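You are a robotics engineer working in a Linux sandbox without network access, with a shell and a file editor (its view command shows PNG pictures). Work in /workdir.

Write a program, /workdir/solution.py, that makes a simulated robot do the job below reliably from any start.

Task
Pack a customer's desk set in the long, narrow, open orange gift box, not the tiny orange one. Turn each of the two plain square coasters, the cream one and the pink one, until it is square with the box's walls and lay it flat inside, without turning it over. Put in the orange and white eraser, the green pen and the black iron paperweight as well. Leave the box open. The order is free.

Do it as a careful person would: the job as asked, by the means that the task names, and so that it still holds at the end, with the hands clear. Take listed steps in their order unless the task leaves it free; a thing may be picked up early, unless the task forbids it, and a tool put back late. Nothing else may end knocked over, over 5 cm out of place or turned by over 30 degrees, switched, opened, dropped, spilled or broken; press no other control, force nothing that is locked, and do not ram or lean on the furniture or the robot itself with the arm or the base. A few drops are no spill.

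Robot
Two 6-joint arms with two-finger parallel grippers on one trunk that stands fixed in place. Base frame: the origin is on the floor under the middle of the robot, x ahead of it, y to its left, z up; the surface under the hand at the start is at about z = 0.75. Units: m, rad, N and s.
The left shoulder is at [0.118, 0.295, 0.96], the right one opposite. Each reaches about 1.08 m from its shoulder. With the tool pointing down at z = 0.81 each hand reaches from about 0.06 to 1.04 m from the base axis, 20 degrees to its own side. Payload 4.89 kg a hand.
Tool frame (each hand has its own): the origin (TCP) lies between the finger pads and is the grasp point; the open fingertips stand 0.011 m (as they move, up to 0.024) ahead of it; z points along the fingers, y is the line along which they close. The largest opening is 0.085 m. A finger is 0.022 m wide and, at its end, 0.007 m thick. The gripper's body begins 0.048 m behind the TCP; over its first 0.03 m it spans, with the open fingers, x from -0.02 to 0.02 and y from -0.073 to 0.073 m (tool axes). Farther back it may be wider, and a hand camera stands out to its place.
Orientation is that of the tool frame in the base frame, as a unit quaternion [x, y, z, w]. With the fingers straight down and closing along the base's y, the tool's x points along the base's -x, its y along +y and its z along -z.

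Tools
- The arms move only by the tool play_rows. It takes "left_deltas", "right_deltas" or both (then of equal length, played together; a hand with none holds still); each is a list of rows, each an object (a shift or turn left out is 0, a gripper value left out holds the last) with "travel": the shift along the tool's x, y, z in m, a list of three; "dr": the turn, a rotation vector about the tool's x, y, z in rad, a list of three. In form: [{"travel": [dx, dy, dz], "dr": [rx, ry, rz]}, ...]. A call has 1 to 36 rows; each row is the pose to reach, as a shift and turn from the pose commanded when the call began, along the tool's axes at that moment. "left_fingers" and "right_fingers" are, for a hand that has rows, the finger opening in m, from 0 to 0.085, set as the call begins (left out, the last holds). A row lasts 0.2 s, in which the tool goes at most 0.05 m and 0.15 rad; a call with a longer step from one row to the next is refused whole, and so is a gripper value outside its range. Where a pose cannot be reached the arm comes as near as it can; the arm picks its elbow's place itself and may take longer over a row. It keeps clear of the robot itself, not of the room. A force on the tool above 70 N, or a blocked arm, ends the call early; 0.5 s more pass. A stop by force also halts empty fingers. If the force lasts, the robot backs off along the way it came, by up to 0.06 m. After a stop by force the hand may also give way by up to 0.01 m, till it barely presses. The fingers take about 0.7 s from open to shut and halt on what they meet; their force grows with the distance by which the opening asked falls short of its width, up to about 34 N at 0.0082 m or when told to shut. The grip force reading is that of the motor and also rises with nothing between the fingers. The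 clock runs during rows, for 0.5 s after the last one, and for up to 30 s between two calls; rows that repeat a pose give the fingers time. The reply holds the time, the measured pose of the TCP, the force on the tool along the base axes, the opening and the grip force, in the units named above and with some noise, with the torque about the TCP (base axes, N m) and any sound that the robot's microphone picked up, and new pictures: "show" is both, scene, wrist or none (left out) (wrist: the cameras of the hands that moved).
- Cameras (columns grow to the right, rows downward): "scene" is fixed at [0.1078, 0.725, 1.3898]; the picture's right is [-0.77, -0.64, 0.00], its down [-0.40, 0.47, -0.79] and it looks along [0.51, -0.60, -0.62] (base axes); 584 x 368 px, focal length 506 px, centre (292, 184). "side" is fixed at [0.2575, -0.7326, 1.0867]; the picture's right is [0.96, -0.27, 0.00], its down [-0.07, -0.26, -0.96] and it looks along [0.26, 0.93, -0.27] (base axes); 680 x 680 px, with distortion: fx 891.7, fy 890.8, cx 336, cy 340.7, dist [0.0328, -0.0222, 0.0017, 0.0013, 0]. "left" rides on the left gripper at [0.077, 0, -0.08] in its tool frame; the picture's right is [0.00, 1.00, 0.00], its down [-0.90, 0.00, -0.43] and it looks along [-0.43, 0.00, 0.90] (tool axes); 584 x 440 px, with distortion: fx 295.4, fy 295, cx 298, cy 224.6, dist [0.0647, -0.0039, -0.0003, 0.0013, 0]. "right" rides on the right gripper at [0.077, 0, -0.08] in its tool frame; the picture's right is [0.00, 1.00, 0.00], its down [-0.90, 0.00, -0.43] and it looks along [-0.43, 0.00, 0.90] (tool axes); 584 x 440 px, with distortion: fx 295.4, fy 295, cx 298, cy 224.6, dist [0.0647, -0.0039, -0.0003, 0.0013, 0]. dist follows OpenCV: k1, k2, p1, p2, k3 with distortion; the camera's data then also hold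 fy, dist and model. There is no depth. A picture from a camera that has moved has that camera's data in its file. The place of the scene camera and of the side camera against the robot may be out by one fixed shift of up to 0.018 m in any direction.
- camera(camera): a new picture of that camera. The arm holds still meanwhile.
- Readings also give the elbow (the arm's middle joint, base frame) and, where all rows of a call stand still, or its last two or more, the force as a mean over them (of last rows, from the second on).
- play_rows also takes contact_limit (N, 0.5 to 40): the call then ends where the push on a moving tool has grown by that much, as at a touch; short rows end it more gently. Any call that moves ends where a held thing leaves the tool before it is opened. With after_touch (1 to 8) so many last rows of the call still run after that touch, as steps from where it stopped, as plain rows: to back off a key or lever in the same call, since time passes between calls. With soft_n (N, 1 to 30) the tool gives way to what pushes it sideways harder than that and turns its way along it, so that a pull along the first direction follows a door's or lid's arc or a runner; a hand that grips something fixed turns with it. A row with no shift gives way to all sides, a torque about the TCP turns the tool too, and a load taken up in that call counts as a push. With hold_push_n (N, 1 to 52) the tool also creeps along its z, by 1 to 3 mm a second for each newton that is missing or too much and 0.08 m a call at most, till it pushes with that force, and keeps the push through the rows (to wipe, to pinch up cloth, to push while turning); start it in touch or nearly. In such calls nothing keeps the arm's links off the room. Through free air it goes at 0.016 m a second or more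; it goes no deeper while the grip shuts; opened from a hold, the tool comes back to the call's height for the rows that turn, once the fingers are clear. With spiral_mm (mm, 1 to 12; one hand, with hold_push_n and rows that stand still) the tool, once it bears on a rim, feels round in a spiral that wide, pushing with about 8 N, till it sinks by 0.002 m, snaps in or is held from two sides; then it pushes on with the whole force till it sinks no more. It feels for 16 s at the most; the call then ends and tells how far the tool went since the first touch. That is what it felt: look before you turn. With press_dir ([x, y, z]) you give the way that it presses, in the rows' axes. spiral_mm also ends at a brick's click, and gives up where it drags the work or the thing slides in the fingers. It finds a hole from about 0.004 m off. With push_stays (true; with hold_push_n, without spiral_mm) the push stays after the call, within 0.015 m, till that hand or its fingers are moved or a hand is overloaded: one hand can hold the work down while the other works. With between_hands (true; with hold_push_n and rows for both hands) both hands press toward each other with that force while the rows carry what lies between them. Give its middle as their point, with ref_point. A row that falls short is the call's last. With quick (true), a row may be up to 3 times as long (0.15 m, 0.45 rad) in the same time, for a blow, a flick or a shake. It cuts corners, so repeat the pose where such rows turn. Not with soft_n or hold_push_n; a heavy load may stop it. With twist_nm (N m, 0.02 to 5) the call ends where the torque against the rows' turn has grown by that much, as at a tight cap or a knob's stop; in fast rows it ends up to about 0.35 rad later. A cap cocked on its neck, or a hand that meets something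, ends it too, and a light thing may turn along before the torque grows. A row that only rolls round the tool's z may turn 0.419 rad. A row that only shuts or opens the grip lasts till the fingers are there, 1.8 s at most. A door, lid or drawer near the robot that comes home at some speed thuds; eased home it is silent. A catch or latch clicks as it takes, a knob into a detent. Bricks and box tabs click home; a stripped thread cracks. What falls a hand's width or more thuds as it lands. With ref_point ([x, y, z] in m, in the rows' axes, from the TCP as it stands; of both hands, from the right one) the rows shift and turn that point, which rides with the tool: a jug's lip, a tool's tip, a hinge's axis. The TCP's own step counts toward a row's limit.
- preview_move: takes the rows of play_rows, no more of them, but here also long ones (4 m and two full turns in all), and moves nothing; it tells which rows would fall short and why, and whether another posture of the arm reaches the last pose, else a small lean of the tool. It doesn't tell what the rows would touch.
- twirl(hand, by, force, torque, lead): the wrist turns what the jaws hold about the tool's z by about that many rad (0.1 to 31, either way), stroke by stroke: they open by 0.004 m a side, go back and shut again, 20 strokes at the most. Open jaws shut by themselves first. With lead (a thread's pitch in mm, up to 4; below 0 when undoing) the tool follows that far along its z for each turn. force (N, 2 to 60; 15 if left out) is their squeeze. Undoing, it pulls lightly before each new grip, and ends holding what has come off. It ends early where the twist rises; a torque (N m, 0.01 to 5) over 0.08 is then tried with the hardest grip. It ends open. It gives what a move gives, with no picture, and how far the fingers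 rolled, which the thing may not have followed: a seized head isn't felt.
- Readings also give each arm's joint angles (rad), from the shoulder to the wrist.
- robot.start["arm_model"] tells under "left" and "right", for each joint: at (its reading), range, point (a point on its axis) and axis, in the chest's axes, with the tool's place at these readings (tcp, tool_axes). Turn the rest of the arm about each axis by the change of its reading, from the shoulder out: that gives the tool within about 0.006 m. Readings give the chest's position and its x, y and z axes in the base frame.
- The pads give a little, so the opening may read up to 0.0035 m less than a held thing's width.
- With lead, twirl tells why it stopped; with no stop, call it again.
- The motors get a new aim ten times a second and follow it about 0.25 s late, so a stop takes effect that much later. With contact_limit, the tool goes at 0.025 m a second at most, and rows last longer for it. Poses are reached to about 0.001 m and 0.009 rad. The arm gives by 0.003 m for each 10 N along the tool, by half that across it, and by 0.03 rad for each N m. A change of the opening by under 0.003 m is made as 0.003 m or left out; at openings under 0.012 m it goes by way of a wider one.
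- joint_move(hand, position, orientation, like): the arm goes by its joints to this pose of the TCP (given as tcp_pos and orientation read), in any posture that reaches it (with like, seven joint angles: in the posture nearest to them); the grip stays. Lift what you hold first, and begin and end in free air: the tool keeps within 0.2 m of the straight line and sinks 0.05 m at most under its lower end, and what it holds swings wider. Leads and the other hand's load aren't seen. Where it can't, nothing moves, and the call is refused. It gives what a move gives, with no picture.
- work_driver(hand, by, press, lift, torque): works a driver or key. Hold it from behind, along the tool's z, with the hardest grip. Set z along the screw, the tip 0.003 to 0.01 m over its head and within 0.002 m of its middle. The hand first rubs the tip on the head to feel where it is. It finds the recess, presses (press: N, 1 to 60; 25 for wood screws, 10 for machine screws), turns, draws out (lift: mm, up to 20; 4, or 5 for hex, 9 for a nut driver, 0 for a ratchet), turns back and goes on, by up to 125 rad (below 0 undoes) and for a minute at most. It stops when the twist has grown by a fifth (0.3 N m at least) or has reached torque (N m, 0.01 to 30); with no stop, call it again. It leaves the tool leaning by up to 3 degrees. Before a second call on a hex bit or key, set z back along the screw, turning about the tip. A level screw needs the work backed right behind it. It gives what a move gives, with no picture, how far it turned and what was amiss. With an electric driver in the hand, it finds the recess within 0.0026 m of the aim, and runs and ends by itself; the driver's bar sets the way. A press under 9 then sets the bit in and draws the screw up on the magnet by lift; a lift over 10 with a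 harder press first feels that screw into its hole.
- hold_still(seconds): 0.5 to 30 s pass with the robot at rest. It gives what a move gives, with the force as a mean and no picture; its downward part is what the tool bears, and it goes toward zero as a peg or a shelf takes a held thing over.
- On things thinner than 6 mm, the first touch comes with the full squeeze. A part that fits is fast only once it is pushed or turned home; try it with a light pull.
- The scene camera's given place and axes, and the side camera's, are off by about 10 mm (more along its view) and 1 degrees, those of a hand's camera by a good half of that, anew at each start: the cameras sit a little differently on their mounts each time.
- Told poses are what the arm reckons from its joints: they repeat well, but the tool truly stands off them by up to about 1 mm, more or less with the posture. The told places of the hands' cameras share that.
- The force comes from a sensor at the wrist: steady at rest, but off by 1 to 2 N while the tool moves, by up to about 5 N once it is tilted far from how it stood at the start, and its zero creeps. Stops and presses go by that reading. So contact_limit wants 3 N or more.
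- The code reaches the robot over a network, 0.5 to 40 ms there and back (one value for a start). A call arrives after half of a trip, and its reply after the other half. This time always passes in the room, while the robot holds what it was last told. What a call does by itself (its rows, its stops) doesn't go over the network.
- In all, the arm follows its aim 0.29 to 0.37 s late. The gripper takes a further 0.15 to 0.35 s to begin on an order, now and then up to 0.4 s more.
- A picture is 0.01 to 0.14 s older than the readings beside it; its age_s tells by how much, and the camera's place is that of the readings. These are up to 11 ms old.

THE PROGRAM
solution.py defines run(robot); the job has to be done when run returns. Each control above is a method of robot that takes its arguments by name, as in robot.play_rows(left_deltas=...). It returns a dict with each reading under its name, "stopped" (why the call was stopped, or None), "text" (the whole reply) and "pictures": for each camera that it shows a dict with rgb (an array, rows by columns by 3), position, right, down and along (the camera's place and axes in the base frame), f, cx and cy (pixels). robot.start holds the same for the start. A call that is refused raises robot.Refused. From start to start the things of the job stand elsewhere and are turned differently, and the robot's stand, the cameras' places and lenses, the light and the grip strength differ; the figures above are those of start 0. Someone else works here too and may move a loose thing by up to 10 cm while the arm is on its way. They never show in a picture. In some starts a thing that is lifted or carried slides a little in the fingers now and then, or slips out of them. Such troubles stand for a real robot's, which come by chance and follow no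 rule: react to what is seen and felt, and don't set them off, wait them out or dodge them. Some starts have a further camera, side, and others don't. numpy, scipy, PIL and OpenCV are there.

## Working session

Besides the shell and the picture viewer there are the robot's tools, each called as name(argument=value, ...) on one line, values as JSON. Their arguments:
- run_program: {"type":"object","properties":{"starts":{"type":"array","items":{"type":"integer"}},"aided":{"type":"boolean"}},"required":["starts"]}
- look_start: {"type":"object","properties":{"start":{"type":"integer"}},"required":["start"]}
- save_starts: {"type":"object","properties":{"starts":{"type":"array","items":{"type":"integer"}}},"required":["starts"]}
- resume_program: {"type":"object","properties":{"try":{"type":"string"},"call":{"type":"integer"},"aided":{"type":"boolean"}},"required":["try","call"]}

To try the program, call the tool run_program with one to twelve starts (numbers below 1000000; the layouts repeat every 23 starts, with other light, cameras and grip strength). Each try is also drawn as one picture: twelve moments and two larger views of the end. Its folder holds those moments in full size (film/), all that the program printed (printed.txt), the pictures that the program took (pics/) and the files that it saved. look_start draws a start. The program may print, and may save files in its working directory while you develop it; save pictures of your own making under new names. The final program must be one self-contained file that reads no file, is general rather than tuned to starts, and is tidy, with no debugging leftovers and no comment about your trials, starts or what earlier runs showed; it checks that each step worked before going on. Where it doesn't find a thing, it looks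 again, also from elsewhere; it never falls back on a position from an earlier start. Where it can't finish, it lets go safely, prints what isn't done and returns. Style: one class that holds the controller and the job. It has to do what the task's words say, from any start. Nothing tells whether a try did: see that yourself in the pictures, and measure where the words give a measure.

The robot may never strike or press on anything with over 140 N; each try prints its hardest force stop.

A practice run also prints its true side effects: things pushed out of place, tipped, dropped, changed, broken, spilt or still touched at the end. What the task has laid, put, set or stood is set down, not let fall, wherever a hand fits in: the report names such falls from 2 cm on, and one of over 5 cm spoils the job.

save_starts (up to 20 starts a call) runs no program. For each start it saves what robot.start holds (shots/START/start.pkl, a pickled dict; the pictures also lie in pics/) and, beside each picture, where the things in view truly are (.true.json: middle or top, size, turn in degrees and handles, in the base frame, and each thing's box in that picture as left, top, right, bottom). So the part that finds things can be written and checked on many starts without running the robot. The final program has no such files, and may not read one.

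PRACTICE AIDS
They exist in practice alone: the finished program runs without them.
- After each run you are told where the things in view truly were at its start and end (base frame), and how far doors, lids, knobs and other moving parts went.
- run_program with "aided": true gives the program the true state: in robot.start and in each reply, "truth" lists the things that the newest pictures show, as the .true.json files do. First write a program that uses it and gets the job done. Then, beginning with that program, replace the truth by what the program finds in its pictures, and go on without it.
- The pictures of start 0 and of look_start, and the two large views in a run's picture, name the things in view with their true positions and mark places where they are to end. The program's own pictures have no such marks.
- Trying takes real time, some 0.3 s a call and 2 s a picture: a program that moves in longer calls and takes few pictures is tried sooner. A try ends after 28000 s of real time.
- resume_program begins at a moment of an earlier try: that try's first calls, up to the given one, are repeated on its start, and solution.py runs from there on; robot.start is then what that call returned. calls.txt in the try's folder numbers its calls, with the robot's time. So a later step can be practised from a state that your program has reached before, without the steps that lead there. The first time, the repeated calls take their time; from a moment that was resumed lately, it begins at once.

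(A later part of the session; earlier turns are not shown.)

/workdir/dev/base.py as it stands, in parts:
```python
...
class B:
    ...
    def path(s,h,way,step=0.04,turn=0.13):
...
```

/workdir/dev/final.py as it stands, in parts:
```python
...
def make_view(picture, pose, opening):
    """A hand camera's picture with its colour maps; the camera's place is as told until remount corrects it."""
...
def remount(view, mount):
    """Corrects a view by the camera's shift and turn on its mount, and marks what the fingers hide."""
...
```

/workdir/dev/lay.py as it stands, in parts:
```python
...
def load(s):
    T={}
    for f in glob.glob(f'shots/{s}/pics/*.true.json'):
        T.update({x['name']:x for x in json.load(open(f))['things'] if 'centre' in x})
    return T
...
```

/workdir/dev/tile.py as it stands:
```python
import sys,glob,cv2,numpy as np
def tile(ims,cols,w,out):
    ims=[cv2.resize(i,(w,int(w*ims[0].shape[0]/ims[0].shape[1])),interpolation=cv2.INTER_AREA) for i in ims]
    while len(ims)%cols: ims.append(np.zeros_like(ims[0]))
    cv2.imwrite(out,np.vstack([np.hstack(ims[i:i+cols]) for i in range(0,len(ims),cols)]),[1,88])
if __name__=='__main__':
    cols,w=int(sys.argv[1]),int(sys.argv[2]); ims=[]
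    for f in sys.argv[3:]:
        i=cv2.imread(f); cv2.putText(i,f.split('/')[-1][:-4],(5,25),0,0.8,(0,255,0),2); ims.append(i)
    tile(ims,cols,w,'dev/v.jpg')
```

```bash
cd /workdir; wc -l dev/p[1-4]*.py; grep -n "^def \|    def " dev/p4_job.py | wc -l; sed -n '55,400p' runs/009_start0/log.txt | cut -c1-215 | grep -v "picture" | head -210
```

```text
  120 dev/p1_head.py
  313 dev/p2_vision.py
  102 dev/p3_reach.py
  464 dev/p4_job.py
  999 total
40
   find eraser [0.5393 0.4577 4.2414] q0.73 err(1.3 1.7 -2.0)
   find pen [0.7982 0.3501 6.1345] q0.34 err(-19.8 3.1 0.5)
   find pen [0.821  0.3476 6.1354] q0.91 err(3.0 0.6 0.5) [0.783  0.3532 6.1443] q0.33 err(-35.0 6.2 1.0)
> pack_coaster 0
  #39 move<travel r 6 t74 {'right_fingers': 0.085} [0.6004 0.0881 0.9677] [  0. -10.   0.] F [-0.2, 0.0, -0.1] w 0.0852 g 0.0  
  #41 camera right
   find coaster [0.5436 0.0666 0.1491] q1.00 err(-0.4 0.6 0.5) [0.5106 0.1961 0.1435] q0.99 err(-0.4 0.1 0.2)
> plan_slide [0.5436 0.0666 0.1491]
< plan_slide namespace(cost=np.float64(0.06661556357156234), path=[array([0.5436, 0.0666, 0.1491]), array([0.5436, 0.0666, 0.1491]), array([ 0.5024,  0.0666, -0.0003]), array([ 0.4774,  0.0666, -0.0003])], blocked=N
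> plan_slide [0.5106 0.1961 0.1435]
< plan_slide namespace(cost=np.float64(0.10346949210826165), path=[array([0.5106, 0.1961, 0.1435]), array([0.5106, 0.1961, 0.1435]), array([ 0.5025,  0.1761, -0.0003]), array([ 0.4775,  0.1761, -0.0003])], blocked=N
> slide
  #42 move<travel r 6 t79 {'right_fingers': 0.036} [0.5574 0.0688 0.8451] [ 8. -0. -0.] F [-0.2, -0.1, -0.2] w 0.0364 g 0.1  
  #43 touch_down<slide r 6 t82 {'contact_limit': 5} [0.5584 0.0694 0.7875] [9. 0. 0.] F [-0.1, -0.5, 0.3] w 0.0364 g 0.0  
  #44 touch_down<slide r 11 t84 {'contact_limit': 3} [0.5587 0.0691 0.7752] [ 9.  0. -0.] F [0.0, -0.4, 0.8] w 0.0364 g 0.1 stopped in row 9 (right hand): the force on the tool changed by as much as was asked; the c
  #46 camera right
  #47 slide<w r 3 t86 {'hold_push_n': 6} [0.5588 0.0692 0.775 ] [9. 0. 0.] F [-1.1, -1.3, 6.3] w 0.0364 g 0.2  
  #48 slide<w r 2 t88 {'hold_push_n': 6} [0.5588 0.0692 0.7751] [ 8. -0. -0.] F [1.4, 0.7, 4.2] w 0.0367 g 0.4  
  #49 slide<w r 7 t90 {'hold_push_n': 6} [0.5182 0.066  0.7747] [-0.  0.  0.] F [2.0, -0.5, 6.2] w 0.0367 g 0.7  
  #50 slide<w r 5 t91 {'hold_push_n': 6} [0.4923 0.067  0.7748] [-0. -0.  0.] F [2.7, 0.3, 5.7] w 0.0367 g 0.6  
  #51 move<slide r 4 t93  [0.4917 0.0669 0.8429] [-0. -0.  0.] F [0.1, -0.2, -0.4] w 0.0364 g 0.1  
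  #52 move<travel r 5 t94 {'right_fingers': 0.085} [0.5153 0.0667 0.9668] [ -0. -10.  -0.] F [-0.3, -0.1, 0.2] w 0.0852 g 0.1  
  #54 camera right cream[0.481, 0.066, 0.751] y-179 t0
   find coaster [0.4804 0.0664 0.0132] q1.00 err(-0.6 0.4 -0.2) [0.5104 0.1963 0.144 ] q0.96 err(-0.6 0.3 0.2)
> plan_slide [0.4804 0.0664 0.0132]
< plan_slide namespace(cost=np.float64(0.003487988417944189), path=[array([0.4804, 0.0664, 0.0132]), array([0.4804, 0.0664, 0.0132]), array([ 0.4804,  0.0664, -0.0003]), array([ 0.4774,  0.0664, -0.0003])], blocked=
> plan_slide [0.5104 0.1963 0.144 ]
< plan_slide namespace(cost=np.float64(0.10358883789277432), path=[array([0.5104, 0.1963, 0.144 ]), array([0.5104, 0.1963, 0.144 ]), array([ 0.5025,  0.1763, -0.0003]), array([ 0.4775,  0.1763, -0.0003])], blocked=N
> scoop [0.4804 0.0664 0.0132]
  #55 move<travel r 20 t101 {'right_fingers': 0.036} [0.416  0.0656 0.966 ] [-89.   0.  45.] F [0.1, 0.0, -0.8] w 0.0355 g 0.1  
  #56 move<travel r 3 t102  [0.4161 0.0648 0.8625] [-89.   0.  45.] F [0.0, -0.8, -0.3] w 0.0355 g 0.0  
  #57 move<scoop r 5 t104  [0.4161 0.0661 0.7637] [-89.  -0.  45.] F [0.1, -0.8, -0.5] w 0.0355 g 0.0  
  #58 move<scoop r 6 t106 {'contact_limit': 4} [0.4463 0.0657 0.7635] [-90.   0.  45.] F [-0.5, -0.6, -0.6] w 0.0355 g 0.0  
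  #59 move<scoop r 7 t108  [0.4612 0.0666 0.8156] [-89.  -0.  45.] F [0.0, -0.8, -1.2] w 0.0355 g 0.0  
  #60 move<fingers r 1 t110 {'right_fingers': 0.0} [0.4612 0.0663 0.8171] [-89.  -0.  46.] F [1.2, 0.4, 1.8] w 0.002 g 27.7  
  #61 move<scoop r 4 t111  [0.4818 0.0667 0.8654] [-89.   0.  45.] F [-0.4, -0.3, -1.0] w 0.002 g 27.5  
  #62 move<travel r 12 t114  [ 0.5545 -0.194   0.8895] [-41.  -0.  45.] F [1.2, -0.8, -0.3] w 0.002 g 27.2  
> watch_coaster
  #63 move<travel l 20 t119 {'left_fingers': 0.085} [0.4902 0.1719 1.1012] [  0.  -0. -19.] F [0.0, 0.2, -0.3] w 0.0852 g 0.1  
  #64 move<travel l 14 t122  [ 0.5404 -0.0908  1.0386] [ -0.   0. -30.] F [0.1, 0.2, 0.0] w 0.0852 g 0.0  
  #66 camera left cream[0.579, -0.167, 0.853] y-131 t45
   find box [ 0.5411 -0.212   0.8602] q0.57 err(0.1 -1.0 0.3)
   inhand [ 0.0516 -0.001  -0.0055] box [ 0.5411 -0.212   0.8602]
  #67 move<pack_coaster r 1 t124  [ 0.5554 -0.1947  0.8906] [-41.  -0.  45.] F [0.5, -1.1, -0.8] w 0.002 g 28.0  
> lower_coaster [ 0.5998 -0.1438  0.754 ] 0.8602459524828483
  #68 touch_down<lower_coaster r 7 t128 {'contact_limit': 5} [ 0.5543 -0.1958  0.8305] [-41.  -0.  45.] F [0.4, -0.8, -0.1] w 0.002 g 27.2  
  #69 touch_down<lower_coaster r 9 t130 {'contact_limit': 3} [ 0.5543 -0.1959  0.8223] [-40.  -0.  45.] F [0.4, -0.8, -0.8] w 0.002 g 27.2 stopped in row 7 (right hand): the force on the tool changed by as much as w
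  #70 move<fingers r 1 t131 {'right_fingers': 0.03} [ 0.5543 -0.196   0.8224] [-41.  -0.  45.] F [0.4, -1.1, -0.5] w 0.0299 g 0.1  
  #71 lower_coaster<w r 9 t133 {'contact_limit': 5} [ 0.5458 -0.2056  0.7875] [-40.  -0.  20.] F [1.0, -0.6, -0.1] w 0.0299 g 0.1  
  #72 lower_coaster<w r 1 t135 {'contact_limit': 5} [ 0.538  -0.2141  0.7875] [-40.   0.  20.] F [1.1, 0.1, -0.2] w 0.0299 g 0.0  
  #73 move<lower_coaster r 2 t138 {'contact_limit': 8} [ 0.5382 -0.2142  0.8674] [-40.  -0.  20.] F [0.1, -0.7, -0.7] w 0.0299 g 0.1  
  #74 move<travel l 19 t143  [0.3998 0.6497 1.1004] [ 0.  0. -0.] F [0.0, -0.3, -0.1] w 0.0852 g 0.1  
  #75 move<travel r 13 t146 {'right_fingers': 0.085} [ 0.5805 -0.2116  0.9663] [  0. -10.  -0.] F [-0.3, 0.1, 0.0] w 0.0852 g 0.1  
  #77 camera right cream[0.572, -0.177, 0.754] y-131 t0
> pack_coaster 1
  #78 move<travel r 8 t150 {'right_fingers': 0.085} [0.6006 0.0873 0.966 ] [ -0. -10.  -0.] F [-0.1, -0.2, 0.0] w 0.0852 g 0.0  
  #80 camera right
   find coaster [0.5109 0.1963 0.143 ] q0.98 err(-0.1 0.3 0.2)
> plan_slide [0.5109 0.1963 0.143 ]
< plan_slide namespace(cost=np.float64(0.10207733821053067), path=[array([0.5109, 0.1963, 0.143 ]), array([0.5109, 0.1963, 0.143 ]), array([ 0.5025,  0.1263, -0.0003]), array([ 0.4775,  0.1263, -0.0003])], blocked=N
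> slide
  #81 move<travel r 6 t155 {'right_fingers': 0.036} [0.526  0.1982 0.845 ] [ 8. -0.  0.] F [0.1, -0.3, -0.3] w 0.0364 g 0.0  
  #82 touch_down<slide r 6 t158 {'contact_limit': 5} [0.5263 0.1983 0.7873] [ 8.  0. -0.] F [-0.1, -0.1, 0.3] w 0.0364 g 0.1  
  #83 touch_down<slide r 11 t161 {'contact_limit': 3} [0.5257 0.1991 0.775 ] [ 8. -0.  0.] F [0.3, -0.2, 0.6] w 0.0364 g 0.0 stopped in row 10 (right hand): the force on the tool changed by as much as was asked; the
  #85 camera right
  #86 slide<w r 3 t163 {'hold_push_n': 6} [0.5258 0.1992 0.7749] [ 8. -0.  0.] F [-0.9, -1.6, 6.7] w 0.0364 g 0.1  
  #87 slide<w r 2 t164 {'hold_push_n': 6} [0.5258 0.1988 0.7748] [8. 0. 0.] F [0.0, 1.5, 6.1] w 0.0367 g 0.6  
  #88 slide<w r 11 t167 {'hold_push_n': 6} [0.5183 0.127  0.7748] [0. 0. 0.] F [0.2, 2.0, 5.2] w 0.0364 g 0.8  
  #89 slide<w r 5 t169 {'hold_push_n': 6} [0.4929 0.125  0.7751] [0. 0. 0.] F [1.4, -0.2, 2.3] w 0.0364 g 0.1  
  #90 move<slide r 4 t170  [0.4922 0.1254 0.8429] [0. 0. 0.] F [0.2, -0.1, -0.9] w 0.0364 g 0.2  
  #91 move<travel r 5 t172 {'right_fingers': 0.085} [0.5159 0.1261 0.9669] [ -0. -10.  -0.] F [-0.2, -0.3, 0.2] w 0.0848 g 0.1  
  #93 camera right pink[0.48, 0.137, 0.751] y0 t0
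   find coaster [0.4795 0.1375 0.0002] q1.00 err(-0.5 0.5 0.0)
> plan_slide [0.4795 0.1375 0.0002]
< plan_slide namespace(cost=np.float64(0.01950514987369264), path=[array([0.4795, 0.1375, 0.0002]), array([0.4795, 0.1375, 0.0002]), array([ 0.4795,  0.1275, -0.0003]), array([ 0.4775,  0.1275, -0.0003])], blocked=N
> scoop [0.4795 0.1375 0.0002]
  #94 move<travel r 20 t178 {'right_fingers': 0.036} [0.4156 0.138  0.9666] [-90.  -0.  45.] F [0.4, -0.6, -1.1] w 0.036 g 0.1  
  #95 move<travel r 3 t180  [0.4144 0.137  0.8628] [-90.   0.  45.] F [0.3, -0.6, -0.6] w 0.036 g 0.1  
  #96 move<scoop r 5 t181  [0.4147 0.1375 0.7633] [-90.   0.  45.] F [0.1, -0.5, -0.8] w 0.036 g 0.0  
  #97 move<scoop r 7 t183 {'contact_limit': 4} [0.4446 0.1373 0.7632] [-90.   0.  45.] F [0.3, -0.9, -0.3] w 0.036 g 0.1  
  #98 move<scoop r 7 t185  [0.4613 0.1372 0.8153] [-90.   0.  45.] F [0.3, -0.5, -0.9] w 0.036 g 0.0  
  #99 move<fingers r 1 t187 {'right_fingers': 0.0} [0.4612 0.1372 0.8168] [-90.  -0.  46.] F [0.4, -0.6, 1.7] w 0.002 g 28.4  
  #100 move<scoop r 4 t188  [0.4813 0.137  0.8655] [-90.   0.  45.] F [0.2, -0.6, -1.0] w 0.002 g 27.6  
  #101 move<travel r 15 t192  [ 0.5546 -0.1948  0.8902] [-41.   0.  45.] F [0.7, -0.9, -0.5] w 0.002 g 27.3  
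> watch_coaster
  #102 move<travel l 20 t197 {'left_fingers': 0.085} [0.4905 0.1707 1.1   ] [  0.  -0. -19.] F [0.1, 0.6, -0.6] w 0.0852 g 0.1  
  #103 move<travel l 14 t200  [ 0.5409 -0.0925  1.0392] [ -0.   0. -30.] F [0.2, 0.2, 0.4] w 0.0852 g 0.2  
  #105 camera left pink[0.579, -0.168, 0.854] y49 t45
   find box [ 0.5411 -0.2121  0.8601] q0.56 err(0.1 -1.1 0.3)
   inhand [ 0.0494 -0.0004  0.0119] box [ 0.5411 -0.2121  0.8601]
  #106 move<pack_coaster r 1 t202  [ 0.5557 -0.1943  0.8889] [-41.   0.  45.] F [0.9, -0.9, -0.3] w 0.002 g 27.6  
> lower_coaster [ 0.5999 -0.1439  0.756 ] 0.8601045243454915
  #107 touch_down<lower_coaster r 6 t206 {'contact_limit': 5} [ 0.5559 -0.1935  0.8302] [-41.   1.  45.] F [0.9, -1.1, -0.4] w 0.002 g 27.3  
  #108 touch_down<lower_coaster r 8 t207 {'contact_limit': 3} [ 0.5557 -0.1932  0.8231] [-41.   1.  45.] F [0.8, -1.0, -0.4] w 0.002 g 27.8 stopped in row 6 (right hand): the force on the tool changed by as much as 
  #109 move<fingers r 1 t208 {'right_fingers': 0.03} [ 0.5557 -0.1932  0.8231] [-41.   1.  45.] F [1.1, -1.0, -0.7] w 0.0299 g 0.0  
  #110 lower_coaster<w r 9 t211 {'contact_limit': 5} [ 0.5446 -0.2057  0.7893] [-41.  -0.  20.] F [0.5, -0.7, 0.4] w 0.0299 g 0.0  
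  #111 lower_coaster<w r 1 t212 {'contact_limit': 5} [ 0.5376 -0.2146  0.7894] [-41.  -0.  20.] F [0.7, -0.5, -0.3] w 0.0299 g 0.1  
  #112 move<lower_coaster r 2 t216 {'contact_limit': 8} [ 0.5373 -0.2146  0.8692] [-41.  -0.  20.] F [0.7, -0.8, -0.4] w 0.0299 g 0.2  
  #113 move<travel l 19 t221  [0.3995 0.6498 1.1008] [-0. -0. -0.] F [-0.1, -0.1, 0.1] w 0.0852 g 0.0  
  #114 move<travel r 13 t224 {'right_fingers': 0.085} [ 0.5796 -0.2116  0.9669] [ -0. -10.  -0.] F [-0.2, -0.1, -0.1] w 0.0852 g 0.1  
  #116 camera right cream[0.572, -0.176, 0.754] y-131 t0 pink[0.573, -0.176, 0.756] y49 t0
> pack_solid paperweight
> pick paperweight [ 0.4928 -0.2483  0.8601] 0.753
  #117 move<travel r 14 t229  [ 0.3999 -0.6514  1.099 ] [0. 0. 0.] F [0.3, -0.1, -0.9] w 0.0852 g 0.1  
  #118 move<travel l 16 t233 {'left_fingers': 0.085} [0.6748 0.2453 0.8966] [ 0. 10. -0.] F [-0.2, -0.4, 0.4] w 0.0852 g 0.1  
  #120 camera left
   find paperweight [0.6956 0.2452 0.011 ] q0.90 err(-0.4 -0.8 0.0)
  #121 move<pick l 7 t236 {'left_fingers': 0.038} [0.6853 0.2445 0.8368] [ 0. 10. -0.] F [-0.1, -0.7, 0.6] w 0.0381 g 0.0  
  #122 move<pick l 1 t239 {'contact_limit': 5} [0.693  0.245  0.7979] [-0. 10.  0.] F [-0.2, -0.4, 0.2] w 0.0381 g 0.1  
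  #123 move<fingers l 1 t240 {'left_fingers': 0.0} [0.6927 0.2449 0.7982] [-0. 10.  0.] F [0.0, -0.9, 0.4] w 0.0192 g 33.7  
  #124 move<pick l 5 t242  [0.6834 0.2459 0.8472] [ 0. 10. -0.] F [-0.1, -0.3, -3.4] w 0.0192 g 33.7  
< pick namespace(hand='left', grip=array([0.6922, 0.2452, 0.7979, 0.    , 0.1745, 0.    ]), place=array([0.6956, 0.2452, 0.0149]), turn=np.float64(0.5235987755982988))
  #125 move<travel l 20 t247  [ 0.5185 -0.1845  0.8709] [68. 10. -0.] F [0.2, 0.4, -2.8] w 0.0192 g 33.4  
  #126 move<travel l 3 t248  [ 0.4929 -0.2513  0.8713] [78. 10.  0.] F [0.7, 0.0, -2.8] w 0.0192 g 34.1  
  #128 camera left paperweight[0.494, -0.248, 0.843] y35 t0
   find box [ 0.541  -0.2113  0.8622] q0.28 err(-0.0 -0.3 0.4)
  #129 move<pack_solid l 1 t250  [ 0.4917 -0.2512  0.8712] [78. 10.  0.] F [0.5, 0.3, -3.2] w 0.0192 g 33.5  
> set_down [ 0.4921 -0.251   0.8009  1.3708  0.1745  0.    ]
  #130 touch_down<set_down l 6 t253 {'contact_limit': 5} [ 0.4925 -0.2507  0.8127] [78. 10. -0.] F [0.0, 0.1, -1.9] w 0.0192 g 33.7  
  #131 touch_down<set_down l 12 t256 {'contact_limit': 3} [ 0.4919 -0.2511  0.8014] [79. 10. -0.] F [0.4, 0.1, -2.1] w 0.0192 g 33.7 stopped in row 9 (left hand): the force on the tool changed by as much as was aske
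  #132 move<set_down l 5 t257 {'left_fingers': 0.027} [ 0.492  -0.2511  0.8023] [79. 10. -0.] F [-0.1, -0.2, 0.4] w 0.0275 g 0.0  
  #133 move<set_down l 2 t261 {'contact_limit': 8} [ 0.492  -0.2508  0.8726] [79. 10. -0.] F [0.1, -0.1, 0.0] w 0.0275 g 0.2  
  #134 move<travel l 17 t265 {'left_fingers': 0.085} [ 0.5795 -0.2115  0.9662] [  0. -10.  -0.] F [0.0, 0.5, -0.2] w 0.0852 g 0.1  
  #136 camera left paperweight[0.493, -0.247, 0.773] y35 t0
> pack_solid eraser
> pick eraser [ 0.5737 -0.1762  1.6301] 0.757
  #137 move<travel l 17 t270 {'left_fingers': 0.085} [0.5409 0.4585 0.8789] [63.  0. -0.] F [-0.1, -0.1, 0.7] w 0.0852 g 0.1  
  #139 camera left
   find eraser [0.539  0.4561 4.2582] q0.78 err(1.0 0.1 -1.0)
  #140 move<pick l 7 t273 {'left_fingers': 0.039999999999999994} [0.5391 0.4558 0.817 ] [64.  0.  0.] F [-0.1, 0.3, 0.2] w 0.0405 g 0.1  
  #141 move<pick l 1 t276 {'contact_limit': 5} [0.5389 0.4563 0.777 ] [64. -0. -0.] F [-0.2, 0.5, 0.3] w 0.0405 g 0.1  
  #142 move<fingers l 1 t277 {'left_fingers': 0.0} [0.5389 0.4563 0.7771] [64.  0. -0.] F [-0.1, 0.1, 0.8] w 0.0219 g 34.0  
  #143 move<pick l 5 t279  [0.5387 0.4565 0.8276] [64. -0.  0.] F [-0.3, 0.4, -0.5] w 0.0219 g 33.2  
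< pick namespace(hand='left', grip=array([0.539 , 0.4561, 0.7772, 1.1166, 0.    , 0.    ]), place=array([0.539 , 0.4561, 4.2582]), turn=np.float64(0.0))
  #144 move<travel l 20 t284  [0.5643 0.0339 0.8544] [-36.   0.  -0.] F [0.0, 0.5, -0.6] w 0.0219 g 33.4  
  #145 move<travel l 9 t286  [ 0.5732 -0.1762  0.8535] [-87.  -0.   0.] F [0.1, 0.2, -0.5] w 0.0219 g 34.2  
  #147 camera left eraser[0.573, -0.175, 0.832] y93 t0
   find box [ 0.5407 -0.2115  0.8611] q0.33 err(-0.3 -0.5 0.3)
  #148 move<pack_solid l 1 t288  [ 0.5735 -0.1757  0.8534] [-87.  -0.  -0.] F [-0.2, 0.6, -0.5] w 0.0219 g 33.3  
> set_down [ 0.5735 -0.1764  0.7842 -1.5125  0.      0.    ]
  #149 touch_down<set_down l 6 t291 {'contact_limit': 5} [ 0.5731 -0.177   0.7973] [-87.   0.  -0.] F [-0.2, 0.6, 0.0] w 0.0219 g 33.9  
  #150 touch_down<set_down l 13 t294 {'contact_limit': 3} [ 0.5742 -0.1764  0.7842] [-87.   0.  -0.] F [-0.1, 0.0, 1.0] w 0.0219 g 34.3 stopped in row 9 (left hand): the force on the tool changed by as much as was a
  #151 move<set_down l 5 t295 {'left_fingers': 0.028999999999999998} [ 0.5741 -0.1765  0.7851] [-87.   0.  -0.] F [0.0, 0.0, 0.2] w 0.0287 g 0.1  
  #152 move<set_down l 2 t299 {'contact_limit': 8} [ 0.574  -0.1763  0.855 ] [-87.   0.  -0.] F [-0.2, -0.4, -0.6] w 0.0287 g 0.0  
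  #153 move<travel l 17 t303 {'left_fingers': 0.085} [ 0.5779 -0.2116  0.9664] [  0. -10.   0.] F [0.0, 0.1, 0.0] w 0.0852 g 0.0  
  #155 camera left eraser[0.574, -0.176, 0.763] y93 t0
> pack_solid pen
> pick pen [ 0.5381 -0.2145  1.4196] 0.757
  #156 move<travel l 17 t308 {'left_fingers': 0.085} [0.7986 0.3515 0.8764] [-8. 10.  0.] F [0.2, -0.2, 0.5] w 0.0852 g 0.0  
  #158 camera left
   find pen [0.8212 0.3474 6.1348] q0.80 err(3.2 0.4 0.5) [0.7849 0.3527 6.1222] q0.24 err(-33.1 5.7 -0.2)
  #159 move<pick l 7 t312 {'left_fingers': 0.027999999999999997} [0.8109 0.3483 0.8172] [-9. 10.  0.] F [-0.5, -0.4, 0.3] w 0.0284 g 0.1  
  #160 move<pick l 1 t314 {'contact_limit': 5} [0.8177 0.3477 0.7773] [-9. 10. -0.] F [-0.1, -0.3, 0.6] w 0.0284 g 0.0  
  #161 move<fingers l 1 t315 {'left_fingers': 0.0} [0.8177 0.3477 0.7773] [-8. 10. -0.] F [0.0, -0.2, 0.5] w 0.01 g 33.8  
  #162 move<pick l 5 t317  [0.8095 0.3494 0.8264] [-9. 10.  0.] F [0.0, -0.2, -0.8] w 0.01 g 33.7  
< pick namespace(hand='left', grip=array([ 0.8179,  0.3479,  0.7775, -0.1484,  0.1745,  0.    ]), place=array([0.8212, 0.3474, 6.1348]), turn=np.float64(0.0))
  #163 move<travel l 20 t322  [ 0.6208 -0.0429  0.8542] [54. 10. -0.] F [-0.1, 0.1, 0.4] w 0.01 g 33.0  
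  #164 move<travel l 8 t324  [ 0.5379 -0.2181  0.8547] [81. 10.  0.] F [-0.1, 0.3, -0.1] w 0.01 g 33.8  
  #166 camera left pen[0.539, -0.218, 0.832] y81 t1
   find box [ 0.5408 -0.2117  0.8623] q0.30 err(-0.2 -0.7 0.4)
  #167 move<pack_solid l 1 t326  [ 0.5379 -0.2181  0.8546] [81. 10. -0.] F [0.4, 0.1, -0.2] w 0.01 g 34.1  
> set_down [ 0.5377 -0.2181  0.7845  1.4208  0.1745  0.    ]
  #168 touch_down<set_down l 6 t329 {'contact_limit': 5} [ 0.5374 -0.2183  0.7965] [81. 10. -0.] F [-0.2, -0.3, 0.7] w 0.01 g 34.2  
  #169 touch_down<set_down l 12 t332 {'contact_limit': 3} [ 0.5373 -0.2185  0.7841] [81. 10.  0.] F [-0.1, -0.3, 0.8] w 0.01 g 33.8 stopped in row 8 (left hand): the force on the tool changed by as much as was asked
  #170 move<set_down l 5 t333 {'left_fingers': 0.017} [ 0.5373 -0.2182  0.785 ] [81. 10.  0.] F [-0.5, 0.0, 0.4] w 0.0168 g 0.1  
  #171 move<set_down l 2 t337 {'contact_limit': 8} [ 0.5373 -0.2181  0.8555] [81. 10.  0.] F [0.2, -0.1, -0.8] w 0.0168 g 0.1  
  #172 move<travel l 17 t341 {'left_fingers': 0.085} [ 0.5791 -0.2126  0.9656] [  0. -10.   0.] F [-0.2, 0.5, -0.3] w 0.0848 g 0.2  
  #174 camera left pen[0.538, -0.218, 0.761] y81 t3
  #175 move<travel l 20 t344  [ 0.578  -0.2116  1.0667] [  0. -10.   0.] F [0.1, 0.5, -0.2] w 0.0848 g 0.0  
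Traceback (most recent call last):
  File "solution.py", line 1052, in run
    try: P.run()
         ~~~~~^^
  File "solution.py", line 995, in run
    self.park(hand)
    ~~~~~~~~~^^^^^^
  File "solution.py", line 636, in park
    self.travel(hand, goal, alone=False)
    ~~~~~~~~~~~^^^^^^^^^^^^^^^^^^^^^^^^^
  File "solution.py", line 631, in travel
    self.move(hand, max(routes, key=lambda route: route[0])[1], step=0.025 if self.load else 0.045, opening=opening)
    ~~~~~~~~~^^^^^^^^^^^^^^^^^^^^^^^^^^^^^^^^^^^^^^^^^^^^^^^^^^^^^^^^^^^^^^^^^^^^^^^^^^^^^^^^^^^^^^^^^^^^^^^^^^^^^^^
  File "solution.py", line 581, in move
    if not self.play(hand, corners, **options):
           ~~~~~~~~~^^^^^^^^^^^^^^^^^^^^^^^^^^
  File "solution.py", line 573, in play
    self.reading = self.robot.play_rows(**{hand + "_deltas": rows}, **fingers, **options)
                   ~~~~~~~~~~~~~~~~~~~~^^^^^^^^^^^^^^^^^^^^^^^^^^^^^^^^^^^^^^^^^^^^^^^^^^
  File "solution.py", line 1012, in call
    out = getattr(s.r, name)(**k)
Refused: row 1 steps farther than a row can; nothing moved
```

View /workdir/runs/009_start0/film.png

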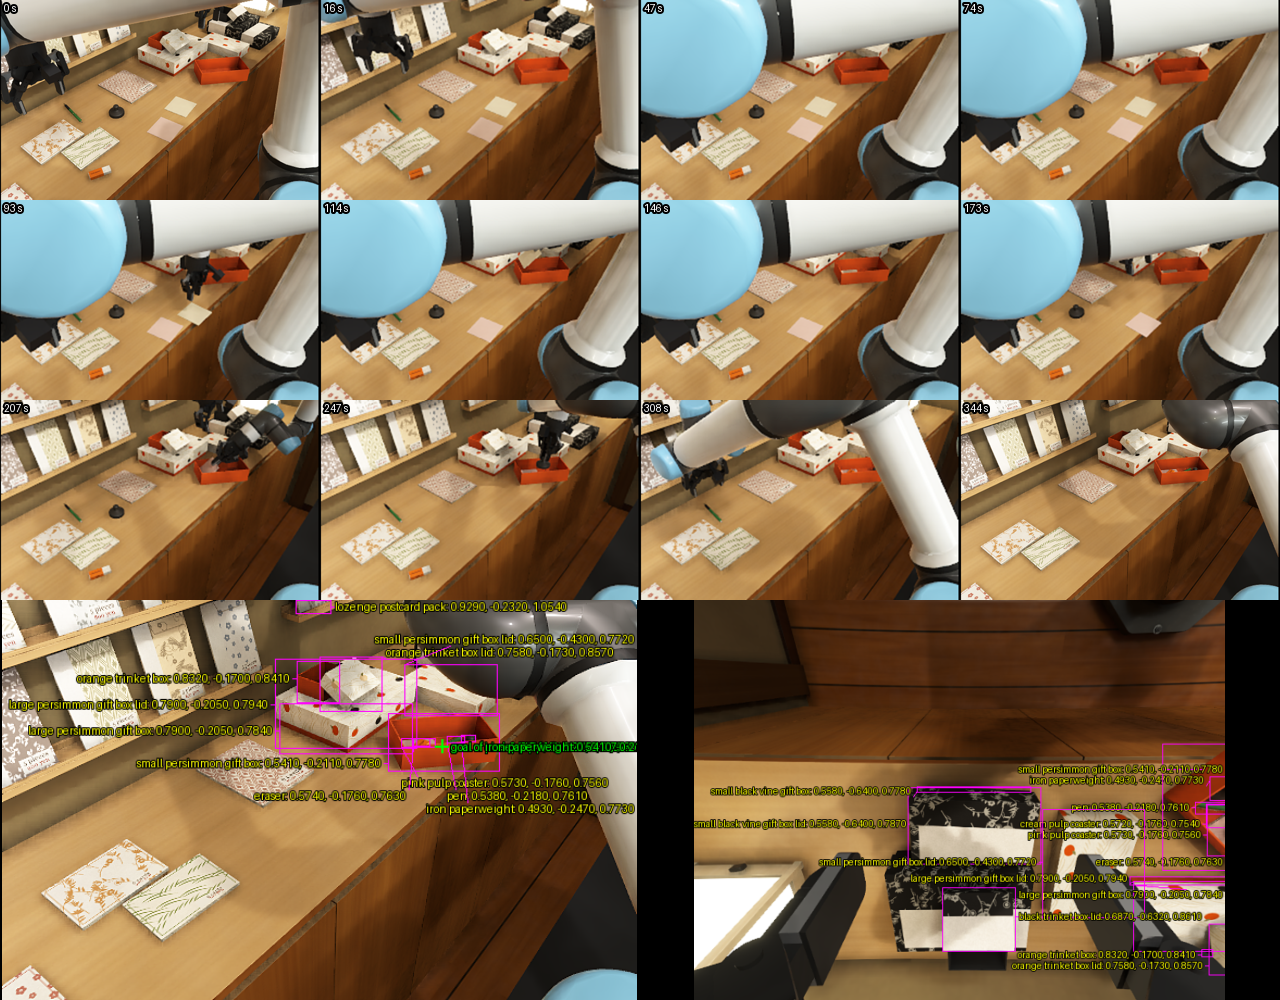

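```bash
cd /workdir; P=runs/009_start0/pics; python3 dev/tile.py 3 584 $P/046* $P/066*png $P/077*png $P/116*png $P/128*png $P/136*png $P/147*png $P/166*png $P/174*png 2>/dev/null || python3 dev/tile.py 3 584 $P/046*png $P/066*png $P/077*png $P/116*png $P/128*png $P/136*png $P/147*png $P/166*png $P/174*png; sed -n 62,76p runs/008_start0/log.txt | cut -c1-200
```

```text
  #41 camera right
   find coaster [0.5441 0.0665 0.1483] q1.00 err(0.1 0.5 0.5) [0.511  0.1969 0.1422] q1.00 err(0.0 0.9 0.1)
> plan_slide [0.5441 0.0665 0.1483]
< plan_slide namespace(cost=np.float64(0.06721055398205386), path=[array([0.5441, 0.0665, 0.1483]), array([0.5441, 0.0665, 0.1483]), array([ 0.5023,  0.0666, -0.0014]), array([ 0.4773,  0.0666, -0.001
> plan_slide [0.511  0.1969 0.1422]
< plan_slide namespace(cost=np.float64(0.10440713359749437), path=[array([0.511 , 0.1969, 0.1422]), array([0.511 , 0.1969, 0.1422]), array([ 0.5025,  0.1769, -0.0014]), array([ 0.4775,  0.1769, -0.001
> slide
  #42 move<travel r 6 t76 {'right_fingers': 0.036} [0.5588 0.0684 0.8451] [ 8.  0. -0.] F [0.0, -0.2, -0.3] w 0.0364 g 0.1  
  #43 touch_down<slide r 6 t79 {'contact_limit': 5} [0.559  0.0692 0.7868] [ 9. -0.  0.] F [-0.2, 0.3, 0.5] w 0.0364 g 0.2  
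  #44 touch_down<slide r 10 t82 {'contact_limit': 3} [0.5593 0.0694 0.775 ] [ 8.  0. -0.] F [0.1, 0.2, 0.8] w 0.0364 g 0.3 stopped in row 9 (right hand): the force on the tool changed by as much as wa
> picture right
  #45 move<picture r 2 t83  [0.5592 0.0694 0.7751] [ 8.  0. -0.] F [0.2, 0.3, 0.6] w 0.0364 g 0.0  
  #46 camera right cream[0.547, 0.001, 0.751] y-167 t0
!! picture KeyError('yaw')
!! slide KeyError('yaw')[ WARN:0@0.008] global loadsave.cpp:275 findDecoder imread_('runs/009_start0/pics/046*png'): can't open/read file: check file path/integrity
[ WARN:0@0.008] global loadsave.cpp:275 findDecoder imread_('runs/009_start0/pics/066*png'): can't open/read file: check file path/integrity
[ WARN:0@0.008] global loadsave.cpp:275 findDecoder imread_('runs/009_start0/pics/077*png'): can't open/read file: check file path/integrity
[ WARN:0@0.015] global loadsave.cpp:275 findDecoder imread_('runs/009_start0/pics/128*png'): can't open/read file: check file path/integrity
[ WARN:0@0.016] global loadsave.cpp:275 findDecoder imread_('runs/009_start0/pics/136*png'): can't open/read file: check file path/integrity
[ WARN:0@0.016] global loadsave.cpp:275 findDecoder imread_('runs/009_start0/pics/147*png'): can't open/read file: check file path/integrity
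[ WARN:0@0.024] global loadsave.cpp:275 findDecoder imread_('runs/009_start0/pics/174*png'): can't open/read file: check file path/integrity
Traceback (most recent call last):
  File "/workdir/dev/tile.py", line 10, in <module>
    tile(ims,cols,w,'dev/v.jpg')
    ~~~~^^^^^^^^^^^^^^^^^^^^^^^^
  File "/workdir/dev/tile.py", line 3, in tile
    ims=[cv2.resize(i,(w,int(w*ims[0].shape[0]/ims[0].shape[1])),interpolation=cv2.INTER_AREA) for i in ims]
                               ^^^^^^^^^^^^
AttributeError: 'NoneType' object has no attribute 'shape'
```

View /workdir/dev/v.jpg

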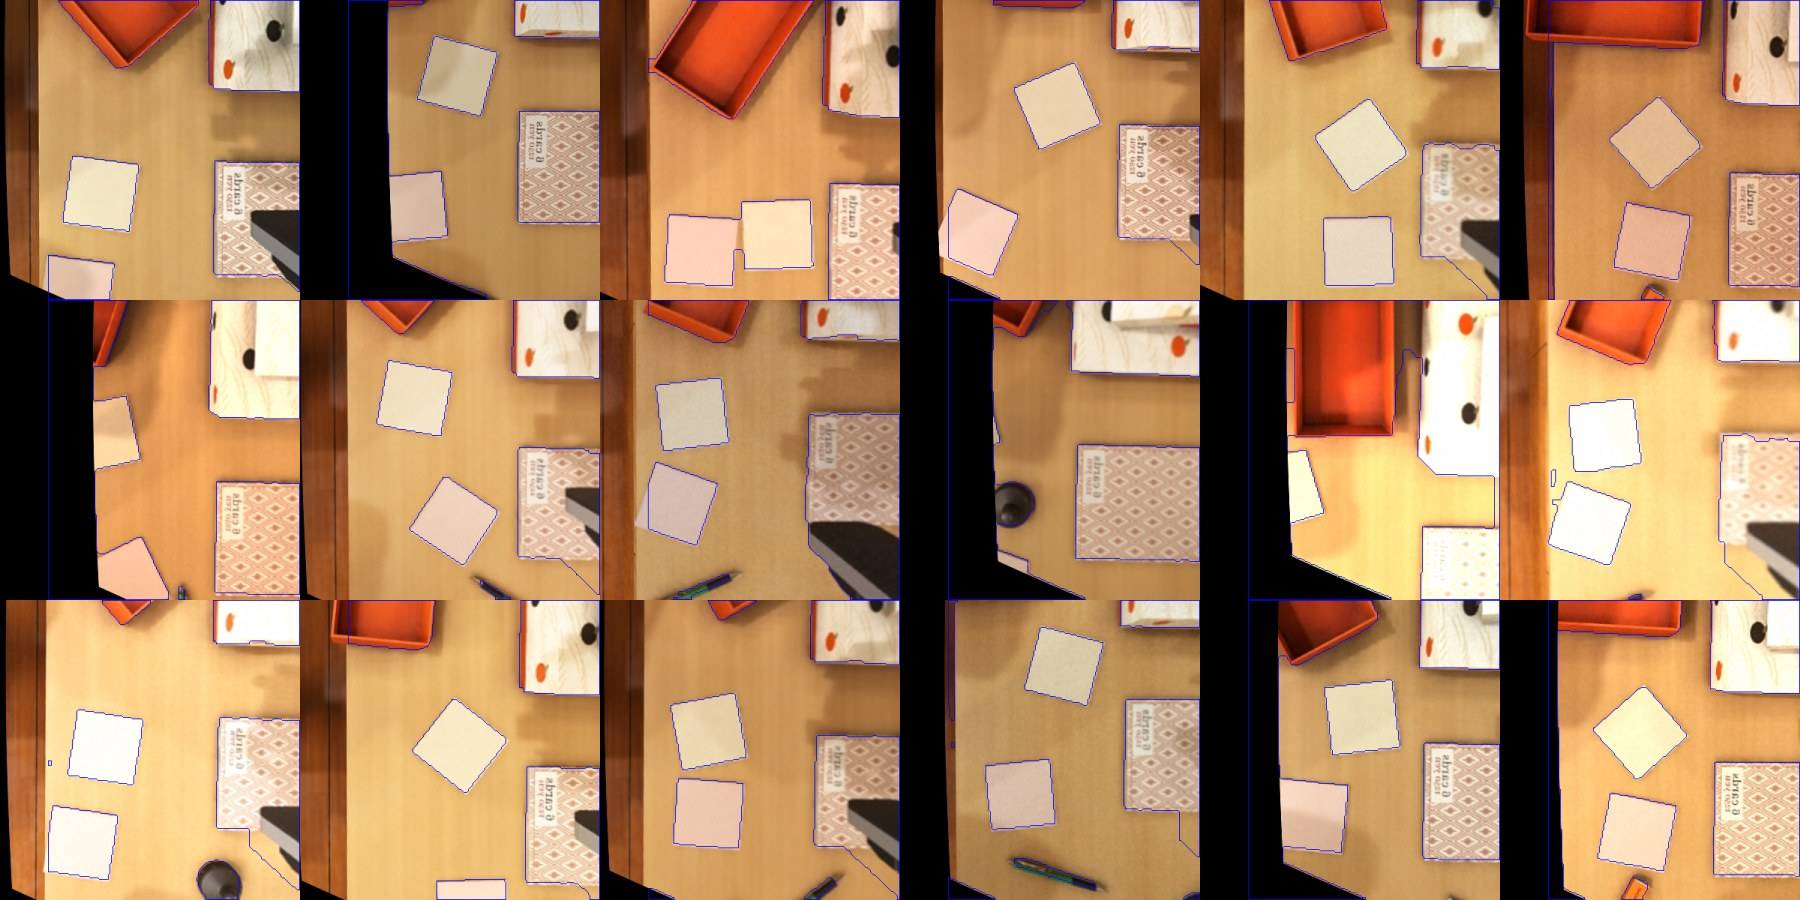

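```bash
cd /workdir; ls runs/009_start0/pics/*.png | xargs -n1 basename | tr '\n' ' '; cat > dev/rv.py <<'E'
import sys,glob,pickle,os; sys.path.insert(0,'/workdir/dev')
from final import *
from tile import tile
np.set_printoptions(precision=4, suppress=True, linewidth=160)
def views(run):
    run=run if os.path.isdir(run) else glob.glob(f'/workdir/runs/{run}*')[0]
    V,M,front=pickle.load(open(run+'/views.pkl','rb'))
    F=[f for f in sorted(glob.glob(run+'/pics/*.png')) if not os.path.basename(f).startswith('000_') and f.endswith(('left.png','right.png'))]
    out={}
    for d,f in zip(V,F):
        def mk(d=d,f=f):
            p,R=d['told']; K=d['lens']
            v=remount(make_view(dict(rgb=cv2.imread(f)[...,::-1].copy(),f=K[0,0],fy=K[1,1],cx=K[0,2],cy=K[1,2],dist=d['dist'],position=p,right=R[:,0],down=R[:,1],along=R[:,2]),d['pose'],d['opening']),M[d['hand']])
            v.d=d; v.front=front; return v
        out[d['n']]=SimpleNamespace(make=mk,file=f,**d)
    return out
if __name__=='__main__':
    ims=[]
    for a in sys.argv[3:]:
        r,ns=a.split(':'); V=views(r)
        for n in ns.split(','):
            i=cv2.imread(V[int(n)].file); cv2.putText(i,f'{r} {n}',(5,20),0,0.6,(0,255,0),2); ims.append(i)
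    tile(ims,int(sys.argv[1]),int(sys.argv[2]),'/workdir/dev/v.jpg')
E
python3 dev/rv.py 3 584 009:46,66,77,116,128,136,147,166,174
```

```text
000_left.png 000_right.png 000_scene.png 000_side.png 005_left.png 009_left.png 013_left.png 016_left.png 020_left.png 023_left.png 029_right.png 032_right.png 036_right.png 040_right.png 044_right.png 047_right.png 051_right.png 057_right.png 067_right.png 083_left.png 097_right.png 100_right.png 106_right.png 116_right.png 130_left.png 143_right.png 148_left.png 157_left.png 166_left.png 169_left.png 178_left.png 187_left.png 191_left.png 200_left.png 208_left.png 
```

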